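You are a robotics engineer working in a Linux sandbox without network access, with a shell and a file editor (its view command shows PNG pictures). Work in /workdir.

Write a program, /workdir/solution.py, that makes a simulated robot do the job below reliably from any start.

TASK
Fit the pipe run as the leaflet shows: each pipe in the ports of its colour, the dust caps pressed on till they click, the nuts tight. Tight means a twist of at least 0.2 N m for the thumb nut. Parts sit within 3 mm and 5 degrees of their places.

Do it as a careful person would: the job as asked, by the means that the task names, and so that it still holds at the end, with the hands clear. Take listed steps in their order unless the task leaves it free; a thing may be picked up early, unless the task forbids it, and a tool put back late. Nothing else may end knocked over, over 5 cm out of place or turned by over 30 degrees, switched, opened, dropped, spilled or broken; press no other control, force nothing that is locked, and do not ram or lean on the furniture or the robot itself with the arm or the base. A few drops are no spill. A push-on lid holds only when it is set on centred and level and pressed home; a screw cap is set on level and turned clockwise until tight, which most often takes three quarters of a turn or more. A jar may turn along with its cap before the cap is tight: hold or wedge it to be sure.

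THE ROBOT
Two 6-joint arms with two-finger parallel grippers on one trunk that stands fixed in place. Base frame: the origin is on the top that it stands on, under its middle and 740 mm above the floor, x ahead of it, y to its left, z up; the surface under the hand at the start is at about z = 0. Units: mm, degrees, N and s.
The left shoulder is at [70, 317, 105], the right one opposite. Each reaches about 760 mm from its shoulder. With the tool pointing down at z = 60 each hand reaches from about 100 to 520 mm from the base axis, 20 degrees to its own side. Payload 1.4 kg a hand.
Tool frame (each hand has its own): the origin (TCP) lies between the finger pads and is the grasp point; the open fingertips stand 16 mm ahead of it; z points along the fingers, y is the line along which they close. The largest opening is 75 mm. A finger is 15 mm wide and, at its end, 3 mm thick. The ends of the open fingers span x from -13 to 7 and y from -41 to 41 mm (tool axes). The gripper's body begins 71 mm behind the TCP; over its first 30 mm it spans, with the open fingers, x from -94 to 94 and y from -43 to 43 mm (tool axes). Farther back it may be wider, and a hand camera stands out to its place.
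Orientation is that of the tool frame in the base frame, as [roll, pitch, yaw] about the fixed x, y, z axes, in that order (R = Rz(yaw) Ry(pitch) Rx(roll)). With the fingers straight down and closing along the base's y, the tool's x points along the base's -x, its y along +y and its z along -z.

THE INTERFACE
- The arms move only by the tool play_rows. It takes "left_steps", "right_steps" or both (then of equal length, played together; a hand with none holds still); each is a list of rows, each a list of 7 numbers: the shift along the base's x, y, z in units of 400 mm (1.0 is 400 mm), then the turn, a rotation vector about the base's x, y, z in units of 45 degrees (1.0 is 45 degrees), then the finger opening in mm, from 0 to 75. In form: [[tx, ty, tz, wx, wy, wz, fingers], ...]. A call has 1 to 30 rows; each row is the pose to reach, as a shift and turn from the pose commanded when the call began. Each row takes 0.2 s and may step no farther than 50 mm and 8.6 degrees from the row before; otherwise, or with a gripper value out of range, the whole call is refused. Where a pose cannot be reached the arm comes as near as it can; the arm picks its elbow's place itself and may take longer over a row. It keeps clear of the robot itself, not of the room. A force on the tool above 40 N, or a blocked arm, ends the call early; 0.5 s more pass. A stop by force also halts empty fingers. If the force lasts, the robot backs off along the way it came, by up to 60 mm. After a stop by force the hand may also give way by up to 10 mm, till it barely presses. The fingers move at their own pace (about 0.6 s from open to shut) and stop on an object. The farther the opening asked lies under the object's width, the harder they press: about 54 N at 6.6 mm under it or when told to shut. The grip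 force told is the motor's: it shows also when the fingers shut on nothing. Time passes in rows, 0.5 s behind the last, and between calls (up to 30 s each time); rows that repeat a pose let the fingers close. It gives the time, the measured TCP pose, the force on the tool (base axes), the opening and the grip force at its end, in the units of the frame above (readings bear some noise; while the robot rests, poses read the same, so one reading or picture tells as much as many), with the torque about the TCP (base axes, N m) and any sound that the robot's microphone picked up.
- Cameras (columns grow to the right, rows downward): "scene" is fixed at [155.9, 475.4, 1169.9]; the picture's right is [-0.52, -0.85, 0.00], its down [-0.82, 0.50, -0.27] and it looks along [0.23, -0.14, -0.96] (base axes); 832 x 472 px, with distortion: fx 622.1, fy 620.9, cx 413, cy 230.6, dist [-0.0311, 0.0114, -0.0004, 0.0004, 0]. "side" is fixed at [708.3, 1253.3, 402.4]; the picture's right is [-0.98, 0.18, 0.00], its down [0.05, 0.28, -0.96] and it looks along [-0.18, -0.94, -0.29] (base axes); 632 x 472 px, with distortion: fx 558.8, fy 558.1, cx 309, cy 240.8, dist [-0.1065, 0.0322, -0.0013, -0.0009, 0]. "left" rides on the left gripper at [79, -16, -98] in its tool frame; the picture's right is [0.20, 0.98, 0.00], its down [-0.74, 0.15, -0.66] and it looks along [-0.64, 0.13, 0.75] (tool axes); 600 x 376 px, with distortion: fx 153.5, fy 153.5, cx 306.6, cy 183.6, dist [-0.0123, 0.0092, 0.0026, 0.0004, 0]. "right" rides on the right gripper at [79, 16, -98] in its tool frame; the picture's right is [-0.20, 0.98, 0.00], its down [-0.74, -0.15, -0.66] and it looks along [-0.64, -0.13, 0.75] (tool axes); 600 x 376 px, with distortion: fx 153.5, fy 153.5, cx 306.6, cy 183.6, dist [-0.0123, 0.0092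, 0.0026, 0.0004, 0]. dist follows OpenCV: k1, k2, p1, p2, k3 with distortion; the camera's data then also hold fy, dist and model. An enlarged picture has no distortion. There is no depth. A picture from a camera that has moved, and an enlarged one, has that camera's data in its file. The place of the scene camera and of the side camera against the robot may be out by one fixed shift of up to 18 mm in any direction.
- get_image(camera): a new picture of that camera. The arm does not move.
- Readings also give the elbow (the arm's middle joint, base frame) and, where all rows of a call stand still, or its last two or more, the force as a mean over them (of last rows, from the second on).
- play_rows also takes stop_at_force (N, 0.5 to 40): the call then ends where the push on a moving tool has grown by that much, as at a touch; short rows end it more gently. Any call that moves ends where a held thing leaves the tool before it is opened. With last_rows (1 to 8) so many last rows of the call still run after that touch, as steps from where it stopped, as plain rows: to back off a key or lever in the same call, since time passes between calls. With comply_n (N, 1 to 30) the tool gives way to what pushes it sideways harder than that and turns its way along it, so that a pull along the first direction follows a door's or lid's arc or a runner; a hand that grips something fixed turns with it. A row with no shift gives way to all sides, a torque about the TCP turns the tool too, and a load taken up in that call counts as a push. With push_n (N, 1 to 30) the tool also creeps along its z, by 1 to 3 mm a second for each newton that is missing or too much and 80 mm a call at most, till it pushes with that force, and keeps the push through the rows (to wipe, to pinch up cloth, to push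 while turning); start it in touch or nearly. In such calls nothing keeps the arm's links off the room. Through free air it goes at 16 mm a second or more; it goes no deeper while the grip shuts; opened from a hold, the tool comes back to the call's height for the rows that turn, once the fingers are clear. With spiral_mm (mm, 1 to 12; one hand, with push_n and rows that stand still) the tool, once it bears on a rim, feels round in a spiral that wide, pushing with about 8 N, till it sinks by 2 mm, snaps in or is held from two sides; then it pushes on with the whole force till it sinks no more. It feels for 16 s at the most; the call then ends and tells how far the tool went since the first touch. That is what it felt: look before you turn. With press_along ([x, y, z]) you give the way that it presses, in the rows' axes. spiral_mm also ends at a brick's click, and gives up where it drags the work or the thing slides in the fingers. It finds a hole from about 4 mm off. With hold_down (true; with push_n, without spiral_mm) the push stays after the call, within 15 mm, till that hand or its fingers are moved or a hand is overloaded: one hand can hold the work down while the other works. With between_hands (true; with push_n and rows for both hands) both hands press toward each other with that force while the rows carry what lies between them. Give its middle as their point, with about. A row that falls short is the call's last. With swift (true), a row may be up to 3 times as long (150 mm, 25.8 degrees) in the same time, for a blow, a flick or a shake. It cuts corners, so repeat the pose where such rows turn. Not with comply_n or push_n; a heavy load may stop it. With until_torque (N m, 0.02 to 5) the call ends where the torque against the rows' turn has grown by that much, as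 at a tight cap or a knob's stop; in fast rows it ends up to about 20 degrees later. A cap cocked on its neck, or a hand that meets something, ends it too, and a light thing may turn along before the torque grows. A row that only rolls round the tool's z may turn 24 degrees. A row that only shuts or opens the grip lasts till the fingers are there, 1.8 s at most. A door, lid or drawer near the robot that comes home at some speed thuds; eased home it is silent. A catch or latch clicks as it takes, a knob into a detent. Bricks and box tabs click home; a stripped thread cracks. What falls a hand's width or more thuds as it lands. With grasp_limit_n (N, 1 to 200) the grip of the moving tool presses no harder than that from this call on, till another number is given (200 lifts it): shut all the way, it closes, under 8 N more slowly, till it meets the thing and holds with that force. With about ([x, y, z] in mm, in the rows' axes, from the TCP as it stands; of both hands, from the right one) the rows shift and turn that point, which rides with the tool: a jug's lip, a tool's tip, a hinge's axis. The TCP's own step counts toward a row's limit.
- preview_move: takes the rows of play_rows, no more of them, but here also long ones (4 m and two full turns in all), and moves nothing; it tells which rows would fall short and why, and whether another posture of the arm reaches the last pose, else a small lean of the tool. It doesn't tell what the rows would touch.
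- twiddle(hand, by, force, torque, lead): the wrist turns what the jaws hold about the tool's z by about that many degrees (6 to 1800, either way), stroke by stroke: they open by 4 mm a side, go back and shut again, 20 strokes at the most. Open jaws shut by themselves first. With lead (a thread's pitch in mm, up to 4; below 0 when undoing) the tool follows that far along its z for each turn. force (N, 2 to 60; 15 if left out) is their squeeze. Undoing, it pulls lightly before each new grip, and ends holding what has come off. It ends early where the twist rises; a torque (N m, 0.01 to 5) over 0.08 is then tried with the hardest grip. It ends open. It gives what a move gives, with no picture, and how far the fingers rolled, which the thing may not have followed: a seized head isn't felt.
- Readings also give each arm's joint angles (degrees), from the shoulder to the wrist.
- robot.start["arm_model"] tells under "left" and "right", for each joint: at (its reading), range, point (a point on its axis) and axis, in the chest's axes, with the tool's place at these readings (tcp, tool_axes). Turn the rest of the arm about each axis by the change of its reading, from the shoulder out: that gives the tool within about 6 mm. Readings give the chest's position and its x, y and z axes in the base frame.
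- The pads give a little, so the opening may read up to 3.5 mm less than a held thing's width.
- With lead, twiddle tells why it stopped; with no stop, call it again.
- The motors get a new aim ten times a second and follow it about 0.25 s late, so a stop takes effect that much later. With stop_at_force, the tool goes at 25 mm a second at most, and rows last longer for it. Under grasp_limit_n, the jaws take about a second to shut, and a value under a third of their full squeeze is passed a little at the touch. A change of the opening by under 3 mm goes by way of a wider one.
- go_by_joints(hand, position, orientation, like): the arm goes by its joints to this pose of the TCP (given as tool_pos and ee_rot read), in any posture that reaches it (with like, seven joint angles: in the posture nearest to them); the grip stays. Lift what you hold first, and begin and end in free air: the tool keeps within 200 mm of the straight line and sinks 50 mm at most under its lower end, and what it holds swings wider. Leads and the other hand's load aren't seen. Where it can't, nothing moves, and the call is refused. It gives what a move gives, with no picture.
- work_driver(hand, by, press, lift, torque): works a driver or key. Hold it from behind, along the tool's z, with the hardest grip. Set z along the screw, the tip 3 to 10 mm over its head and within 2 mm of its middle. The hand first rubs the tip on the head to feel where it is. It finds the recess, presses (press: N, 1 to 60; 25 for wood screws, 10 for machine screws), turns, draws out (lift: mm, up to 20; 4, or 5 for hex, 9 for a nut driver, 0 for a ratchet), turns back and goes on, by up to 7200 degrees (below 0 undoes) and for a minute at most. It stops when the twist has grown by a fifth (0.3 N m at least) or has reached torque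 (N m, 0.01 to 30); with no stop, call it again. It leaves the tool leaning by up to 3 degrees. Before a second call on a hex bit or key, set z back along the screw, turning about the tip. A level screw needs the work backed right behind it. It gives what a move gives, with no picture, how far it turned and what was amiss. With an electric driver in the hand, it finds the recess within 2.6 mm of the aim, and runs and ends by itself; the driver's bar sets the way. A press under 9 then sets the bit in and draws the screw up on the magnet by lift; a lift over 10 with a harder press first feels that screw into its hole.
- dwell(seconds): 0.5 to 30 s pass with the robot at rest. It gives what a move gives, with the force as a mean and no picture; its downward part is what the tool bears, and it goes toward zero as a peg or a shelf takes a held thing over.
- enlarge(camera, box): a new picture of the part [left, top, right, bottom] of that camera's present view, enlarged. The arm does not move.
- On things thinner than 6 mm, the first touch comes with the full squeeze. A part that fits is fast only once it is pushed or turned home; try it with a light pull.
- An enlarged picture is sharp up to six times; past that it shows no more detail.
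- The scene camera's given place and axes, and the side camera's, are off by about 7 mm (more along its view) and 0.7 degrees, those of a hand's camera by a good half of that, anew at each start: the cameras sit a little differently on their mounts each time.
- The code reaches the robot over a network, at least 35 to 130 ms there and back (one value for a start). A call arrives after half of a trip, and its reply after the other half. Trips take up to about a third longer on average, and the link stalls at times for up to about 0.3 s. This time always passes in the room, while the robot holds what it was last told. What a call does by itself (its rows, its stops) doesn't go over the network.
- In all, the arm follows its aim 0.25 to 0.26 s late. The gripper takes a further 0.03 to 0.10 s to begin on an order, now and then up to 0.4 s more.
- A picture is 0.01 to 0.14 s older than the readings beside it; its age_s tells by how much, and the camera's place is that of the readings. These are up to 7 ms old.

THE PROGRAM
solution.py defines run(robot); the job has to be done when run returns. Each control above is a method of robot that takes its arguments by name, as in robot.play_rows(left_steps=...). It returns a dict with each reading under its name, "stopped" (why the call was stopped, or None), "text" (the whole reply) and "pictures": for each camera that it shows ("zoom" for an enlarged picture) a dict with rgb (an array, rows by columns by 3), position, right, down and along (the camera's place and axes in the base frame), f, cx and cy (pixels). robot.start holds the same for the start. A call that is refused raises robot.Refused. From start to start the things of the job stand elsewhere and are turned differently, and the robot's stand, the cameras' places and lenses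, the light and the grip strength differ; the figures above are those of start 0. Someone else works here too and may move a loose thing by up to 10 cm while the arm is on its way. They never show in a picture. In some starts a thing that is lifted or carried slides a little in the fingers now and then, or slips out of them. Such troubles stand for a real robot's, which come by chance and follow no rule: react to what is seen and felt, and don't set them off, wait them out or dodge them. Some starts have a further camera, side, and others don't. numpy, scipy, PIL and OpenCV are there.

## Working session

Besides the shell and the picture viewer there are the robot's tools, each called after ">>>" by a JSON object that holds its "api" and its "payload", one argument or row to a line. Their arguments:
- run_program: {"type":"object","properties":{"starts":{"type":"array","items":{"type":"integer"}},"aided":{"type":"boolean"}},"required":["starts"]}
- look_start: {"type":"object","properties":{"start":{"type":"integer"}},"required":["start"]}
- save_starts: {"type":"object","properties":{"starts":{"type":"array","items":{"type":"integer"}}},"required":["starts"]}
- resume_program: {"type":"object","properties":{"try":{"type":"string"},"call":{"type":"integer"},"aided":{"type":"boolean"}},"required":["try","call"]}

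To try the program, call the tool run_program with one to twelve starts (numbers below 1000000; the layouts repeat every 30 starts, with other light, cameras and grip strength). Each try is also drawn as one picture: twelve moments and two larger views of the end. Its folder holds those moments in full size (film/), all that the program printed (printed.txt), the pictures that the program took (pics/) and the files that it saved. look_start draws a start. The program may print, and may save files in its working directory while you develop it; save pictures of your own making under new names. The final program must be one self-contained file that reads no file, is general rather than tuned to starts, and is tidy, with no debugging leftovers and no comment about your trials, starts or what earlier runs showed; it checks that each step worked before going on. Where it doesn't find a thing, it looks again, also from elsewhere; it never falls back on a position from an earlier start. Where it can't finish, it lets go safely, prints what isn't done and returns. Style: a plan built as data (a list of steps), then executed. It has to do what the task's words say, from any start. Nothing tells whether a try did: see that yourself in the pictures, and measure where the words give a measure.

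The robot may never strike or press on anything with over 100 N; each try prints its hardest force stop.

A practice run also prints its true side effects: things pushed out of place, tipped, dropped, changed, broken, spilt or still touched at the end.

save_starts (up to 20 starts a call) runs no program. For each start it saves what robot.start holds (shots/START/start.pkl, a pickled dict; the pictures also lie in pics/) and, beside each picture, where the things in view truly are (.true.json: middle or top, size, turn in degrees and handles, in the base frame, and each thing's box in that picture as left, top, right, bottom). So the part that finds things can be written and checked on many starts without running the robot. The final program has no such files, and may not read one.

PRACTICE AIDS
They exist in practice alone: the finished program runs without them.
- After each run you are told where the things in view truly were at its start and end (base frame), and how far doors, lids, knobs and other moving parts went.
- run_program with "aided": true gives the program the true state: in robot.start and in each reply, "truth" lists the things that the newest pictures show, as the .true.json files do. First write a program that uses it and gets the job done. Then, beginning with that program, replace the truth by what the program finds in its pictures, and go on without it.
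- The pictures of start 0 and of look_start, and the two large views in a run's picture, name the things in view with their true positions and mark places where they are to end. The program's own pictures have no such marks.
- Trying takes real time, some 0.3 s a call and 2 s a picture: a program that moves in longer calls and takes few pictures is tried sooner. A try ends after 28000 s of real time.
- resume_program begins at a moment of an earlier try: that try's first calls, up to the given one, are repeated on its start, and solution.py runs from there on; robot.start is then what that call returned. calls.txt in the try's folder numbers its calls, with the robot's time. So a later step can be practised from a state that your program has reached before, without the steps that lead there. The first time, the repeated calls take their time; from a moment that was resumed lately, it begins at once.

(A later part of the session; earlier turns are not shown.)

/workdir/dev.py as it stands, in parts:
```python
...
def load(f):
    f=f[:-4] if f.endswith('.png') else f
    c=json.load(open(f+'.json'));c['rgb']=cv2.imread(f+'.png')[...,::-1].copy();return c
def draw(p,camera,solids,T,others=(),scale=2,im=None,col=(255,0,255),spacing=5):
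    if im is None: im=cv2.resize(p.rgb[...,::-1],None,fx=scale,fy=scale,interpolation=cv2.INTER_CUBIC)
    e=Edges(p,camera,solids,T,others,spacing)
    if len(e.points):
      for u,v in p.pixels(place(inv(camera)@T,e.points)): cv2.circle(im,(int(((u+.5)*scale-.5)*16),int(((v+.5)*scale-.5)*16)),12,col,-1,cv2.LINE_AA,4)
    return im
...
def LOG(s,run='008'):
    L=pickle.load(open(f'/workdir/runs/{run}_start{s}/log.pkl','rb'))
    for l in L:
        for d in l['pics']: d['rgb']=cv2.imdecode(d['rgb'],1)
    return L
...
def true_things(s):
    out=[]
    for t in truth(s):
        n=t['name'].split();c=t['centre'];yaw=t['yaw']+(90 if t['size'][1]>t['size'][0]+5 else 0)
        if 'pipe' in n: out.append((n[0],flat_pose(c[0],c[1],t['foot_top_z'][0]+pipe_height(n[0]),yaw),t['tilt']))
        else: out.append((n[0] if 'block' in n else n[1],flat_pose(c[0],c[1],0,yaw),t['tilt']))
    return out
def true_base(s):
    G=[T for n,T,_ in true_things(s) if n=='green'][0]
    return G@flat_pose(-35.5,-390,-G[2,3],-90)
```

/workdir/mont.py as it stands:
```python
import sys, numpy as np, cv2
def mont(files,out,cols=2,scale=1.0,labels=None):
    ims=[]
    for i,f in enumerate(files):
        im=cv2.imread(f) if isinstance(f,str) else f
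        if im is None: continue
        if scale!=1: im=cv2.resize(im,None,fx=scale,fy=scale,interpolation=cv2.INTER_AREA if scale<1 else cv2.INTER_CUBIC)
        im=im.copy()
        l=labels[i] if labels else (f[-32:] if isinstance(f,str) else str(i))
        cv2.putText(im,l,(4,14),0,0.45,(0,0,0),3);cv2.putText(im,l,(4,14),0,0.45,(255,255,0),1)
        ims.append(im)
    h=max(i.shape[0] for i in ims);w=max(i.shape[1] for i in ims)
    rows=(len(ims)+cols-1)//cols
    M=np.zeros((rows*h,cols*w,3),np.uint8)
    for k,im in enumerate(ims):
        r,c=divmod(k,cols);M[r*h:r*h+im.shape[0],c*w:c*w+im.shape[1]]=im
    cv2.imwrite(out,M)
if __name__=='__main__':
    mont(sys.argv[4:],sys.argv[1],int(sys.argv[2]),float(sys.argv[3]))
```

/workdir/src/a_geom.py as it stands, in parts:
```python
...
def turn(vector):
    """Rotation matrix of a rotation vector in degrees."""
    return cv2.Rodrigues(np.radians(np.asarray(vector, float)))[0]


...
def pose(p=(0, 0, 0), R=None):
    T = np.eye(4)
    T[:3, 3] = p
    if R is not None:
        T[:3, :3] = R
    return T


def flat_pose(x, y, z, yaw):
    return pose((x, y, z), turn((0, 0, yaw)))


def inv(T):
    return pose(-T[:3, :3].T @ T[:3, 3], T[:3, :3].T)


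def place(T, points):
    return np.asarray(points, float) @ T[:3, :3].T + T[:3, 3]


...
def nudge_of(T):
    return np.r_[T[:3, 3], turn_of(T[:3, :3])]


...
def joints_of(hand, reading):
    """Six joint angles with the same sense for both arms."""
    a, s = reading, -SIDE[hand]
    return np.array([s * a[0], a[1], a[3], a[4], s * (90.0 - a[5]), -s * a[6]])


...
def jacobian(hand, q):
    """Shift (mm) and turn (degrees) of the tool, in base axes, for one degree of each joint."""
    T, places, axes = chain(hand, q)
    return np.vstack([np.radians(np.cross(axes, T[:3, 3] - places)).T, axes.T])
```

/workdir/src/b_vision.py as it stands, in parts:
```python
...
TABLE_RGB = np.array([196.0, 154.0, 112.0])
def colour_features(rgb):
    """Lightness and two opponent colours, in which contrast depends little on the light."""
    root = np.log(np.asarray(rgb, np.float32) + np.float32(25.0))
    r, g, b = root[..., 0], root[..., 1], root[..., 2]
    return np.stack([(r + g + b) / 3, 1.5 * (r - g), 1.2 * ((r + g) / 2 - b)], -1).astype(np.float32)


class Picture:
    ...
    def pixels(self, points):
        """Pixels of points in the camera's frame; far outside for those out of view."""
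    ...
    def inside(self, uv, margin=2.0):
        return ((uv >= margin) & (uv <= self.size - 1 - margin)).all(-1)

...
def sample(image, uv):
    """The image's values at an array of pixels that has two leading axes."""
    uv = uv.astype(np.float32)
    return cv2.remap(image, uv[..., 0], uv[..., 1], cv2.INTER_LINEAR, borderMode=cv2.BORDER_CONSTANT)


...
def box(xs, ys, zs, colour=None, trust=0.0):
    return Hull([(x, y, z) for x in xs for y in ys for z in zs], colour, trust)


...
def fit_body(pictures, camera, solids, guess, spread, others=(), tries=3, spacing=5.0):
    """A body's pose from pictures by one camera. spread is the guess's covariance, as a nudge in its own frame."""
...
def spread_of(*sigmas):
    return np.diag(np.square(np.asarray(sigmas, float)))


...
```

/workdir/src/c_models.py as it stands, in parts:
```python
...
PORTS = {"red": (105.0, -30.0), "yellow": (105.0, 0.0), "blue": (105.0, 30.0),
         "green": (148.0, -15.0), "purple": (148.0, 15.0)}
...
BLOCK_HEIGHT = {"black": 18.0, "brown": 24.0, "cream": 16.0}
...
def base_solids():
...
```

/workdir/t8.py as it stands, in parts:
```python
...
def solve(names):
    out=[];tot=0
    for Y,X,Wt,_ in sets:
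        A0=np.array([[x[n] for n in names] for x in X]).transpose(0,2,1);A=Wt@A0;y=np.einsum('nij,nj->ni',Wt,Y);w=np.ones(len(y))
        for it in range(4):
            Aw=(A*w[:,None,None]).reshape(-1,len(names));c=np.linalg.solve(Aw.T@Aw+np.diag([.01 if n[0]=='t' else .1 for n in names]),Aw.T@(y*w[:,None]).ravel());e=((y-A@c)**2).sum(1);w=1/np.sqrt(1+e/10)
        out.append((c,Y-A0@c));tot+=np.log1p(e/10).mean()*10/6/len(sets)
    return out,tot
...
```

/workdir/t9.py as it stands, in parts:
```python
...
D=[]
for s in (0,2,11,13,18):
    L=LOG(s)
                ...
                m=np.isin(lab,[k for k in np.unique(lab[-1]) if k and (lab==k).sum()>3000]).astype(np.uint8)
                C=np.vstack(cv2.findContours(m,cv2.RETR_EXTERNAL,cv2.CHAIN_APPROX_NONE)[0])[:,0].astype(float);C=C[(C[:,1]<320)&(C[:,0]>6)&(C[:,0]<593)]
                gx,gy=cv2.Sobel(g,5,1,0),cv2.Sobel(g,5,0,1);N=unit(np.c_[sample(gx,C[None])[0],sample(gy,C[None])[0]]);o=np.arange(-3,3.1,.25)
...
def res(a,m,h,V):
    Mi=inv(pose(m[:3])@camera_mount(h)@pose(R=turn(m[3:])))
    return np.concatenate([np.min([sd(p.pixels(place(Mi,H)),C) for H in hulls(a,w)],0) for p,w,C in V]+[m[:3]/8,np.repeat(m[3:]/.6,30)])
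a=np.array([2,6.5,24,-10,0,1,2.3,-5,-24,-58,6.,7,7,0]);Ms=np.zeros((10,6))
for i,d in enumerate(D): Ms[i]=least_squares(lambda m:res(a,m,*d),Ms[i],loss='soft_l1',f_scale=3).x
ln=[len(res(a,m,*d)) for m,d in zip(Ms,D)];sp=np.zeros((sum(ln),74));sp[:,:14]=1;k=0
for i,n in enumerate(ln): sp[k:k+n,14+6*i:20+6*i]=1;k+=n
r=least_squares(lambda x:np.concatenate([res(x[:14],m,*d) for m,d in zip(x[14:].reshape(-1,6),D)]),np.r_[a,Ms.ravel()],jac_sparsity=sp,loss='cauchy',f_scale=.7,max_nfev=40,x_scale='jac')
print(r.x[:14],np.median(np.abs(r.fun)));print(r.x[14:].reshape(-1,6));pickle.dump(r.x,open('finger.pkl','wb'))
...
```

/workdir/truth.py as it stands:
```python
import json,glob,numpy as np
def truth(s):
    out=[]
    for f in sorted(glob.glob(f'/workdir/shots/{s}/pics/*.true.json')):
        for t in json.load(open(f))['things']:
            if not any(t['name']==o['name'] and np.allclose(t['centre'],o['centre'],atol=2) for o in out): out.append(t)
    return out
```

View /workdir/v/f4.png

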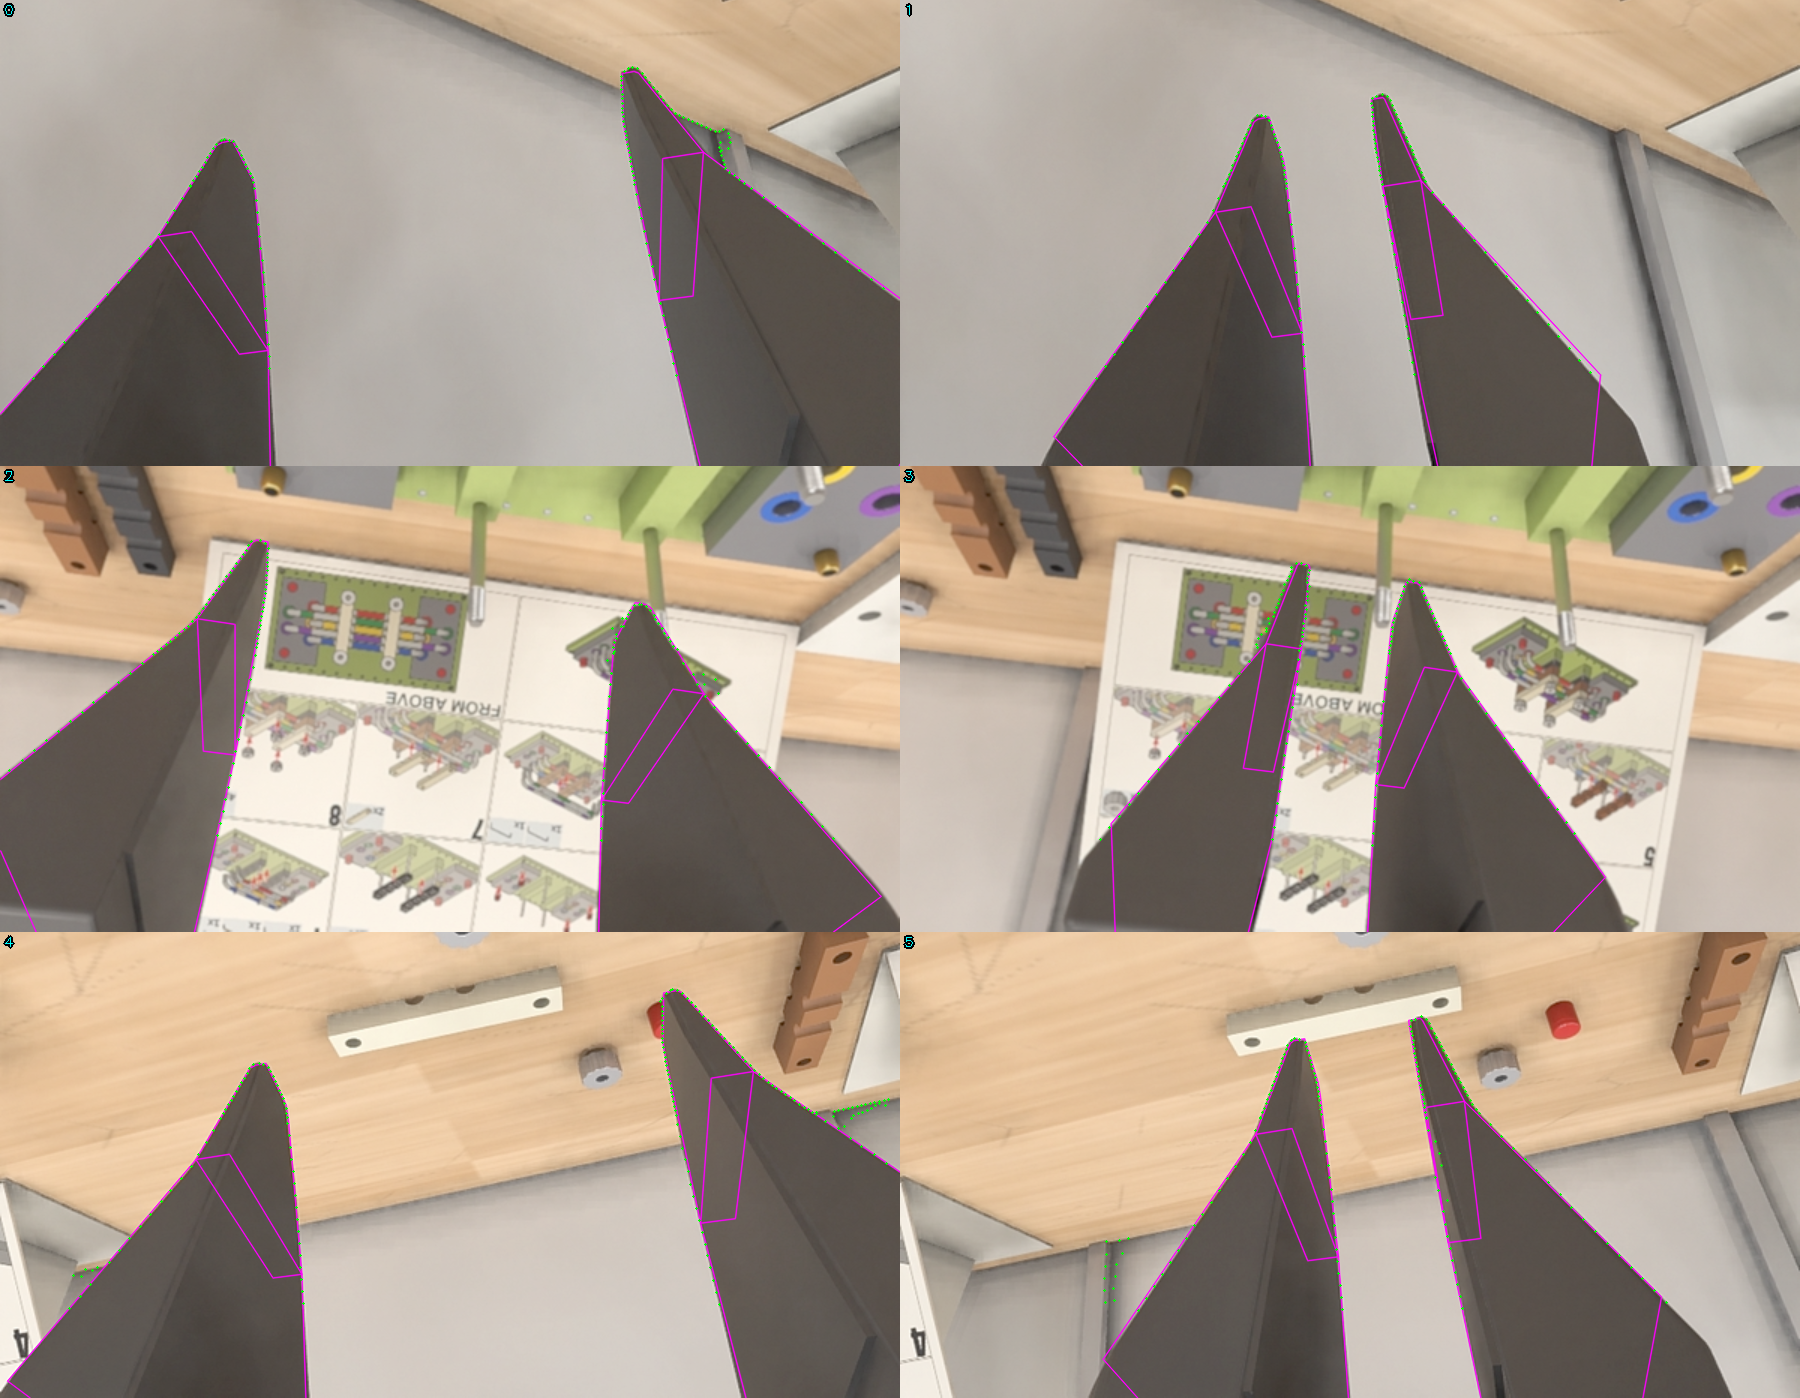

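```bash
cd /workdir && sed -i 's/np.repeat(m\[3:\]\/.6,30)/np.repeat(m[3:]\/.25,200)/; s/for s in (0,2,11,13,18)/for s in (0,2,11,13)/; s/Ms=np.zeros((10,6))/Ms=np.zeros((8,6))/; s/sum(ln),74/sum(ln),62/; s/max_nfev=40/max_nfev=80/; s/C\[:,1\]<320/C[:,1]<290/' t9.py && sed -i "s/^r=least_squares.*/r=least_squares(lambda x:np.concatenate([res(x[:14],m,*d) for m,d in zip(x[14:].reshape(-1,6),D)]),np.r_[a,Ms.ravel()],loss='cauchy',f_scale=1.,max_nfev=25,diff_step=None)/" t9.py && OMP_NUM_THREADS=1 timeout 560 python3 t9.py
```

```text
[  2.75   7.46  21.99 -11.19  -0.08   0.69   3.12  -4.36 -29.59 -57.38   6.96   7.16   7.22   0.11] 0.06456359491547212
[[-6.62  1.52  7.54 -0.01 -0.01  0.02]
 [-0.68  1.36  7.26 -0.   -0.01  0.01]
 [ 0.4   1.94  0.54  0.    0.01 -0.  ]
 [ 6.08  1.99  2.65 -0.    0.01 -0.01]
 [ 3.91 -4.29  0.63 -0.01  0.    0.03]
 [ 0.19  2.86  1.12  0.01  0.02  0.  ]
 [ 3.71  4.5   6.41  0.01 -0.01 -0.02]
 [-1.18 -5.84  7.04  0.   -0.    0.  ]]
```

```bash
cd /workdir
cat > t10.py <<'E'
from dev import *
ims=[];cams={}
for s in range(20):
    d=pickle.load(open(f'shots/{s}/start.pkl','rb'))['pictures'];F=true_base(s)
    for k in ('scene','side'):
        p=Picture(d[k]);f=fit_body([p],p.given,base_solids(),F,spread_of(14,14,14,.7,.7,.7),spacing=2)
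        cams[s,k]=(F@inv(f.pose)@p.given,f.support,f.count)
    if s in (0,2,6,7,11,14):
        p=Picture(d['scene']);X,Y=np.meshgrid(np.arange(-750,1150,2.),np.arange(450,-450,-2.))
        im=sample(p.rgb,p.pixels(place(inv(cams[s,'scene'][0])@F,np.stack([X,Y,0*X],-1))))[...,::-1].copy()
        for x in range(-700,1150,100): cv2.line(im,((x+750)//2,0),((x+750)//2,450),(255,255,0) if x%500 else (0,0,255),1)
        for y in range(-400,450,100): cv2.line(im,(0,(450-y)//2),(950,(450-y)//2),(255,255,0) if y else (0,0,255),1)
        ims.append(im)
pickle.dump(cams,open('cams.pkl','wb'));mont(ims,'v/o.png',2)
print([(k,round(v[1],2),int(v[2])) for k,v in cams.items() if k[1]=='scene'])
E
python3 t10.py
```

```text
[((0, 'scene'), np.float64(0.7), 1234), ((1, 'scene'), np.float64(0.44), 1220), ((2, 'scene'), np.float64(0.72), 1083), ((3, 'scene'), np.float64(0.42), 1236), ((4, 'scene'), np.float64(0.31), 865), ((5, 'scene'), np.float64(0.7), 1081), ((6, 'scene'), np.float64(0.62), 828), ((7, 'scene'), np.float64(0.41), 760), ((8, 'scene'), np.float64(0.45), 831), ((9, 'scene'), np.float64(0.55), 1153), ((10, 'scene'), np.float64(0.4), 1190), ((11, 'scene'), np.float64(0.64), 978), ((12, 'scene'), np.float64(0.48), 1227), ((13, 'scene'), np.float64(0.6), 1254), ((14, 'scene'), np.float64(0.71), 1101), ((15, 'scene'), np.float64(0.62), 1196), ((16, 'scene'), np.float64(0.57), 821), ((17, 'scene'), np.float64(0.42), 1133), ((18, 'scene'), np.float64(0.51), 808), ((19, 'scene'), np.float64(0.45), 1031)]
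```

View /workdir/v/o.png

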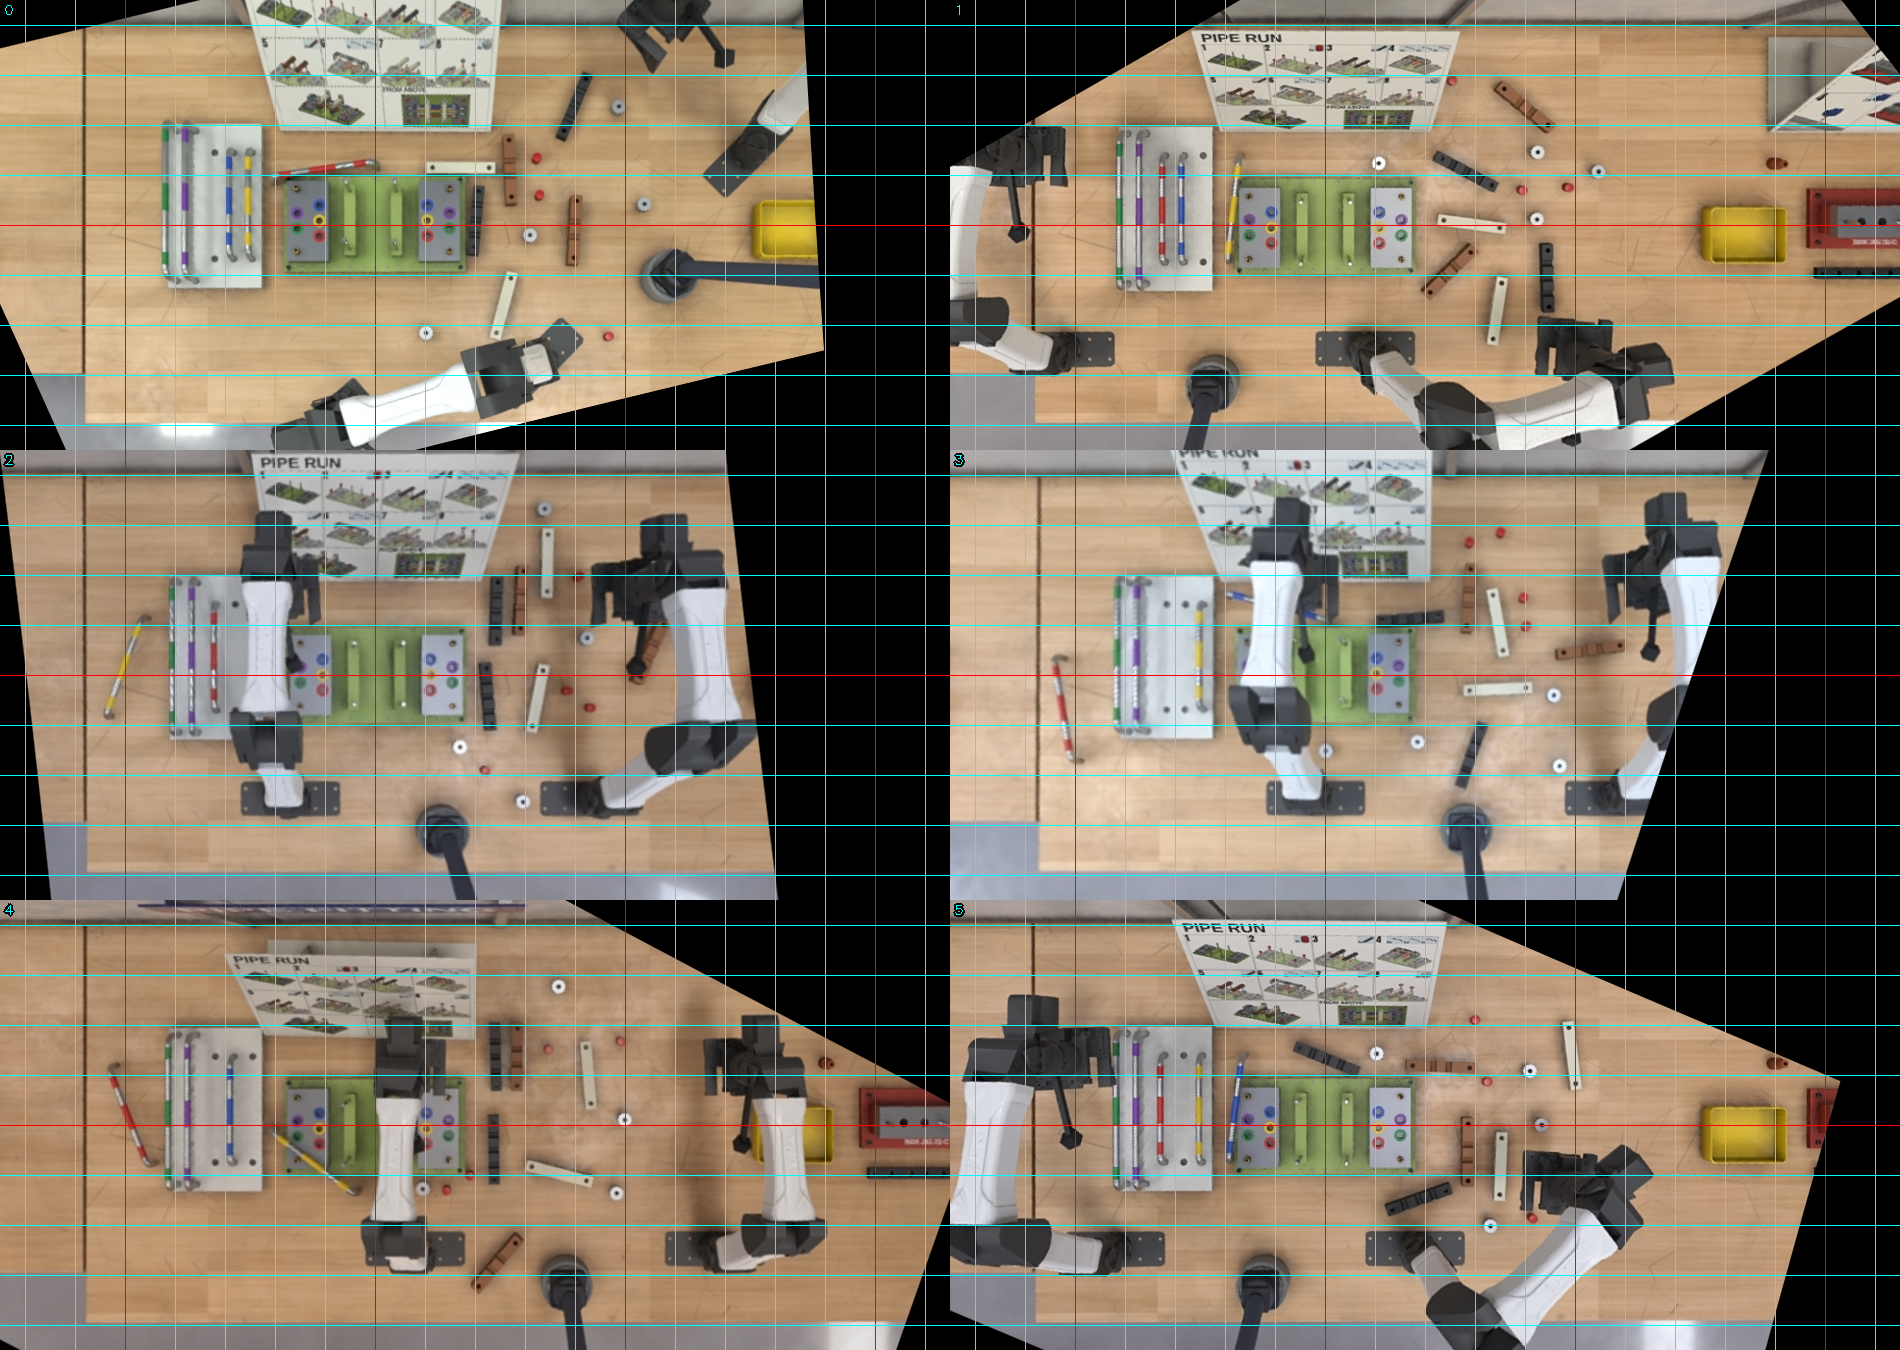

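```bash
cd /workdir && cat > t11.py <<'E'
from dev import *
cams=pickle.load(open('cams.pkl','rb'));ims=[]
leaf=[box((-210,210),(0,3),(0,297),(225,222,210),1.0)];tray=[box((-92.5,92.5),(-162,162),(0,16),(205,205,205),lambda p:1.0*(p[:,2]>.1))]
for s in range(20):
    d=pickle.load(open(f'shots/{s}/start.pkl','rb'))['pictures'];F=true_base(s);p=Picture(d['scene']);c=cams[s,'scene'][0]
    G=F@pose((0,186,1),turn((-25,0,0)));f=fit_body([p],c,leaf,G,spread_of(15,12,5,3,.5,2),spacing=2)
    H=F@flat_pose(-316,35.5,0,0);g=fit_body([p],c,tray,H,spread_of(8,8,3,.2,.2,2),spacing=2)
    print(s,nudge_of(inv(F)@f.pose),round(f.support,2),'|',nudge_of(inv(F)@g.pose)[[0,1,2,5]],round(g.support,2))
    if s in (0,4,11,18): ims.append(draw(p,c,tray,g.pose,im=draw(p,c,leaf,f.pose,scale=1),scale=1))
mont(ims,'v/o.png',2)
E
python3 t11.py
```

```text
0 [ 21.04 184.34   8.3  -31.45   0.23  -0.19] 0.71 | [-314.87   34.62   -0.11   -0.08] 0.57
1 [ -4.98 165.3    2.52 -29.34  -0.51   3.6 ] 0.71 | [-314.46   34.72    0.57    0.11] 0.55
2 [  0.28 186.51   9.57 -30.67   0.45  -0.07] 0.73 | [-315.65   35.54    6.36    0.02] 0.74
3 [-42.06 192.13   0.04 -29.34   0.47   0.05] 0.21 | [-314.48   35.5    -4.12   -0.02] 0.75
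4 [-17.08 179.97   3.88 -30.06   0.17  -0.23] 0.17 | [-315.67   36.5    -2.01   -0.41] 0.63
5 [ -0.66 185.88   6.2  -31.44   0.01  -0.02] 0.65 | [-314.3    33.8     0.12    0.03] 0.5
6 [ -0.51 185.67  10.64 -30.54  -0.1   -0.27] 0.45 | [-314.86   34.95    2.49    0.11] 0.44
7 [  0.41 185.43   2.08 -31.4   -0.44  -0.44] 0.46 | [-312.96   34.57   -1.39   -0.13] 0.57
8 [-11.52 185.21   6.12 -29.41  -0.53   1.55] 0.26 | [-314.65   34.41   -1.76    0.14] 0.41
9 [ -4.14 192.42   8.84 -31.39  -0.07  -0.09] 0.51 | [-319.24   33.43    2.46   -0.09] 0.48
10 [ 16.07 194.51   6.3  -30.88  -0.1   -0.33] 0.67 | [-314.95   32.8     5.36    0.3 ] 0.6
11 [ -9.34 175.99  12.31 -30.9    0.54  -1.19] 0.52 | [-319.97   34.81    3.06   -0.05] 0.55
12 [  0.07 186.45   5.87 -30.22  -0.23   0.01] 0.68 | [-313.47   34.21   -5.54    0.15] 0.77
13 [ 50.83 148.88   6.23 -34.92  -0.31   7.45] 0.65 | [-323.62   33.82    1.37    0.01] 0.49
14 [ -7.91 193.23   8.44 -30.29   0.45  -0.46] 0.63 | [-315.     35.17    2.44   -0.01] 0.57
15 [ 16.5  172.09  11.49 -31.42  -0.73   3.96] 0.6 | [-314.1    35.77   -2.77   -0.18] 0.79
16 [ -0.35 186.29   4.13 -29.54  -0.03  -0.2 ] 0.25 | [-314.79   34.43   -0.45    0.13] 0.43
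17 [ 29.66 170.27   9.66 -31.25  -0.89   5.15] 0.42 | [-313.84   37.37   -6.83   -0.14] 0.85
18 [  4.19 178.37   6.22 -29.43   0.23  -0.71] 0.36 | [-311.93   33.75    0.12    0.02] 0.5
19 [ -0.6  183.33   7.83 -32.01   0.28   0.13] 0.32 | [-314.71   35.66   -3.43   -0.12] 0.56
```

```bash
cd /workdir
cat > t12.py <<'E'
from dev import *
cams=pickle.load(open('cams.pkl','rb'));S={}
def gain(rgb):
    x=rgb[::4,::4].reshape(-1,3).astype(float)+1;a=x[:,0]/x[:,1];b=x[:,1]/x[:,2]
    m=(a>1.1)&(a<1.5)&(b>1.15)&(b<1.7)&(x[:,0]>90)
    return TABLE_RGB/np.median(x[m],0),m.mean()
def add(p,cam,s,tag):
    g,fr=gain(p.rgb)
    if fr<.1: return
    S.setdefault('gain'+tag,[]).append(g)
    f=colour_features(p.rgb*g);F=true_base(s)
    items=[(n,T) for n,T,t in true_things(s) if t<2]+[('plate',F),('grey',F),('tray',F),('table',F)]
    for n,T in items:
        P={'cap':[(0,0,18),(3,0,18),(0,3,18),(0,-3,18)],'nut':[(8,0,20),(-8,0,20),(0,8,20),(0,-8,20)],'plate':[(0,y,12) for y in range(-60,61,20)],'grey':[(x,y,33) for x in(-110,110) for y in(-60,60)],'tray':[(-300,y,16) for y in (-115,185)],'table':[(x,y,0) for x in range(-500,700,60) for y in(-160,130)]}.get(n)
        if n in BLOCK_HEIGHT: P=[(x,0,BLOCK_HEIGHT[n]) for x in(-45,45,-42,42)]
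        if n in PORTS: P=[(x,0,2) for x in(-10,0,10)]
        W=place(inv(cam)@T,P);uv=p.pixels(W);ok=p.inside(uv)&(np.linalg.norm(W,axis=1)<p.focal[0]*2.4)
        if ok.any(): S.setdefault(n+tag,[]).extend(sample(f,uv[ok][None])[0])
for s in range(20):
    p=Picture(pickle.load(open(f'shots/{s}/start.pkl','rb'))['pictures']['scene']);add(p,cams[s,'scene'][0],s,' S')
for s in (0,2,11,13,18):
    C=pickle.load(open(f'cal2_{s}.pkl','rb'))
    for l,c in zip([l for l in LOG(s) if l['tag'] in('rand','survey')],C):
        if c['sup']>.45 and c['n']>60:
            for d in (l['pics'][1:3] if l['tag']=='survey' else l['pics']):
                p=Picture(d)
                if l['tag']=='rand': p.size[1]=165
                add(p,c['cam'],s,' H')
for k in sorted(S):
    q=np.percentile(S[k],[15,50,85],axis=0);print(k.ljust(9),len(S[k]),q[:,0],q[:,1],q[:,2],'rgb',(np.exp(np.linalg.solve([[1/3,1/3,1/3],[1.5,-1.5,0],[.6,.6,-1.2]],q[1]))-25).round())
E
python3 t12.py
```

```text
black H   370 [4.39 4.44 4.53] [0.01 0.03 0.04] [-0.    0.02  0.04] rgb [61. 60. 59.]
black S   124 [4.36 4.45 4.57] [0.02 0.03 0.05] [0.01 0.03 0.05] rgb [62. 60. 60.]
blue H    68 [4.71 4.77 4.85] [-0.48 -0.37 -0.2 ] [-0.84 -0.69 -0.53] rgb [ 61.  86. 148.]
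blue S    39 [4.65 4.78 4.85] [-0.46 -0.4  -0.24] [-0.82 -0.75 -0.59] rgb [ 60.  85. 156.]
brown H   298 [4.73 4.8  4.87] [0.49 0.54 0.56] [0.54 0.6  0.64] rgb [147.  95.  62.]
brown S   124 [4.7  4.78 4.85] [0.48 0.53 0.55] [0.5  0.57 0.61] rgb [142.  92.  62.]
cap H     132 [4.57 4.7  4.91] [1.04 1.44 1.67] [0.49 0.64 0.74] rgb [187.  57.  52.]
cap S     56 [4.51 4.6  4.92] [0.89 1.45 1.63] [0.45 0.64 0.75] rgb [168.  48.  45.]
cream H   355 [5.35 5.42 5.48] [0.06 0.07 0.08] [0.15 0.17 0.19] rgb [219. 208. 181.]
cream S   124 [5.33 5.41 5.44] [0.07 0.08 0.09] [0.17 0.18 0.2 ] rgb [217. 205. 178.]
gain H    220 [0.88 0.98 1.07] [0.87 0.96 1.05] [0.83 0.94 1.04] rgb [-20. -22. -23.]
gain S    20 [0.97 1.06 1.11] [0.93 1.02 1.1 ] [0.9  0.94 1.09] rgb [-20. -22. -23.]
green H   52 [4.52 4.65 4.81] [-1.07 -0.9  -0.53] [0.15 0.19 0.3 ] rgb [ 57. 124.  69.]
green S   38 [4.66 4.68 4.77] [-1.01 -0.81 -0.71] [0.16 0.21 0.24] rgb [ 62. 125.  71.]
grey H    216 [4.81 4.91 5.08] [0.02 0.03 0.05] [0.   0.02 0.05] rgb [113. 110. 109.]
grey S    63 [4.77 4.97 5.25] [0.02 0.03 0.05] [-0.    0.02  0.04] rgb [121. 119. 118.]
nut H     604 [5.16 5.22 5.37] [0.02 0.03 0.05] [0.01 0.03 0.06] rgb [164. 160. 157.]
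nut S     240 [5.1  5.25 5.46] [0.03 0.04 0.05] [0.02 0.04 0.07] rgb [170. 165. 161.]
plate H   395 [4.82 4.98 5.04] [-0.13 -0.11 -0.09] [0.53 0.56 0.59] rgb [139. 152.  82.]
plate S   105 [4.79 4.98 5.06] [-0.14 -0.12 -0.09] [0.5  0.53 0.56] rgb [137. 150.  83.]
purple H  67 [4.74 4.85 4.96] [0.46 0.62 0.68] [-0.48 -0.39 -0.16] rgb [116.  68. 133.]
purple S  39 [4.83 4.87 4.92] [0.55 0.6  0.68] [-0.48 -0.43 -0.36] rgb [116.  70. 140.]
red H     67 [4.55 4.73 4.83] [1.14 1.25 1.39] [0.52 0.59 0.64] rgb [177.  63.  57.]
red S     39 [4.55 4.67 4.77] [1.18 1.29 1.44] [0.55 0.63 0.69] rgb [170.  57.  50.]
table H   1052 [5.02 5.16 5.25] [0.26 0.31 0.33] [0.35 0.44 0.47] rgb [194. 153. 112.]
table S   527 [4.87 5.13 5.22] [0.07 0.31 0.34] [0.1  0.44 0.47] rgb [187. 147. 107.]
tray H    40 [5.34 5.39 5.45] [0.03 0.05 0.06] [0.08 0.1  0.13] rgb [205. 197. 184.]
tray S    22 [5.24 5.37 5.42] [0.04 0.04 0.05] [0.07 0.09 0.09] rgb [198. 192. 179.]
yellow H  130 [4.93 5.03 5.1 ] [0.24 0.26 0.28] [1.08 1.32 1.5 ] rgb [215. 176.  48.]
yellow S  42 [4.92 5.05 5.1 ] [0.17 0.26 0.27] [0.56 1.15 1.29] rgb [208. 171.  57.]
```

```bash
cd /workdir && python3 - <<'E'
from dev import *
for s in (1,3,10):
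    L=pickle.load(open(f'runs/004_start{s}/log.pkl','rb'));A=[];B=[]
    for l in L:
        h=l['h'];r=l['r'];q=joints_of(h,r[h+'_joint angles']);J=jacobian(h,q)
        A.append(l['cmd']-q);B.append(np.degrees(J[:3].T@r[h+'_force'])/1000+J[3:].T@r[h+'_moment'])
    A=np.array(A);B=np.array(B)
    print(s,[ (np.polyfit(np.radians(A[:,j]),B[:,j],1).round(2),round(np.corrcoef(A[:,j],B[:,j])[0,1],2)) for j in range(6)])
print(L[5]['r']['text']);print(L[5]['r'].keys())
E
cat runs/006_start18/printed.txt | cut -c1-260 | tail -22
```

```text
1 [(array([-31.71,   0.01]), np.float64(-0.72)), (array([25.66,  0.16]), np.float64(0.78)), (array([-85.97,   0.13]), np.float64(-0.91)), (array([-23.53,   0.04]), np.float64(-0.33)), (array([-8.37, -0.01]), np.float64(-0.45)), (array([-2.81,  0.01]), np.float64(-0.35))]
3 [(array([-29.06,   0.01]), np.float64(-0.71)), (array([26.65,  0.14]), np.float64(0.68)), (array([-100.27,    0.09]), np.float64(-0.95)), (array([-36.58,   0.08]), np.float64(-0.44)), (array([-7.1 , -0.01]), np.float64(-0.47)), (array([-1.35,  0.01]), np.float64(-0.18))]
10 [(array([-34.19,  -0.03]), np.float64(-0.82)), (array([20.57,  0.14]), np.float64(0.63)), (array([-100.58,   -0.06]), np.float64(-0.93)), (array([-28.68,   0.04]), np.float64(-0.36)), (array([-7.85, -0.04]), np.float64(-0.38)), (array([-1.31,  0.02]), np.float64(-0.15))]
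t: 7.1
left_tool_pos: [397.3, 294.3, 107.5]
left_ee_rot: [-179.4, -0.3, -179.7]
left_force: [-0.7, -0.6, 0.2]
left_moment: [0.0, -0.03, 0.01]
left_grip_width: 75.0
left_grasp_force: 0.0
left_joint angles: [0.6, 24.7, 0.0, 78.6, 77.0, 89.4, 0.9]
left_elbow: [190.5, 297.9, 342.9]
right_tool_pos: [340.9, -217.4, 132.5]
right_ee_rot: [176.9, 2.0, -176.3]
right_force: [-3.8, -2.3, -3.0]
right_moment: [-0.05, -0.01, -0.05]
right_grip_width: 75.0
right_grasp_force: 0.0
right_joint angles: [13.4, 11.6, 0.0, 89.8, 76.1, 87.2, 9.7]
right_elbow: [131.6, -282.3, 363.9]
right joints allow a turn about the tool's z of: [110.0, -130.0]
chest position: [-0.2, 0.0, 104.9]
chest axes: [[1.0, 0.0, 0.0], [0.0, 1.0, 0.0], [0.0, 0.0, 1.0]]
dict_keys(['stopped', 'text', 't', 'left_tool_pos', 'left_ee_rot', 'left_force', 'left_moment', 'left_grip_width', 'left_grasp_force', 'left_joint angles', 'left_elbow', 'right_tool_pos', 'right_ee_rot', 'right_force', 'right_moment', 'right_grip_width', 'right_grasp_force', 'right_joint angles', 'right_elbow', "right joints allow a turn about the tool's z of", 'chest position', 'chest axes'])
left_moment: [0.0, 0.02, -0.03]
left_grip_width: 74.7
left_grasp_force: 0.2
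left_joint an
[0, 0, 0] 24.1 [70.5, -561.2, 19.8] [-180.0, 0.2, 89.7] [0.0, -0.4, 1.1] [-88.1, 11.8, 0.0, 116.1, 51.8, 90.0, 2.2] None
[0, 0, 0] 25.3 [70.5, -561.2, 19.8] [-180.0, 0.2, 89.7] [-0.1, -1.3, 0.8] [-88.1, 11.8, 0.0, 116.1, 51.8, 90.0, 2.2] None
[0, 0, -2] 26.3 [70.7, -561.3, 19.8] [-180.0, 0.3, 89.7] [0.0, -1.6, 1.7] [-88.1, 11.8, 0.0, 116.1, 51.8, 90.0, 2.2] None
[0, 0, -2] 27.4 [70.5, -561.6, 19.6] [-180.0, 0.3, 89.7] [0.6, -0.4, 3.0] [-88.2, 11.8, 0.0, 116.1, 51.7, 90.0, 2.2] None
[0, 0, -2] 28.3 [70.0, -561.6, 19.4] [-180.0, 0.4, 89.7] [-0.3, -0.8, 3.9] [-88.2, 11.8, 0.0, 116.2, 51.6, 90.0, 2.1] None
[0, 0, -2] 29.3 [70.3, -561.7, 19.3] [-180.0, 0.4, 89.7] [-0.7, -1.7, 6.0] [-88.1, 11.8, 0.0, 116.2, 51.6, 90.0, 2.2] None
[0, 0, 40] 30.5 [70.7, -557.1, 44.5] [-180.0, -1.0, 89.7] [0.8, 0.4, -2.3] [-88.0, 10.2, 0.0, 112.3, 58.6, 90.0, 2.3] None
[0, 0, -15] 31.7 [70.6, -562.1, 40.6] [-180.0, 0.3, 89.7] [0.6, -1.5, 2.1] [-88.1, 10.2, 0.0, 112.9, 56.5, 90.0, 2.2] None
[0, 0, 0] 36.3 [69.7, -562.2, 18.8] [179.9, 0.6, 89.7] [0.4, -1.8, 12.7] [-88.2, 11.8, 0.0, 116.3, 51.3, 90.0, 2.1] None
t: 36.3
left_tool_pos: [397.3, 294.3, 116.2]
left_ee_rot: [-179.4, -0.2, -179.7]
left_force: [0.8, 0.0, -0.5]
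left_mean force: [-0.1, -0.03, -0.01]
left_moment: [-0.02, 0.02, 0.01]
left_grip_width: 74
[0, 0, 0] 37.5 [69.7, -562.2, 18.8] [179.9, 0.6, 89.7] [-0.8, -1.3, 12.1] [-88.2, 11.8, 0.0, 116.3, 51.3, 90.0, 2.1] None
[0, 0, 40] 38.7 [70.3, -556.3, 34.6] [-180.0, -1.3, 89.6] [0.3, 0.6, -2.1] [-88.1, 11.0, 0.0, 113.8, 56.5, 90.0, 2.2] None
```

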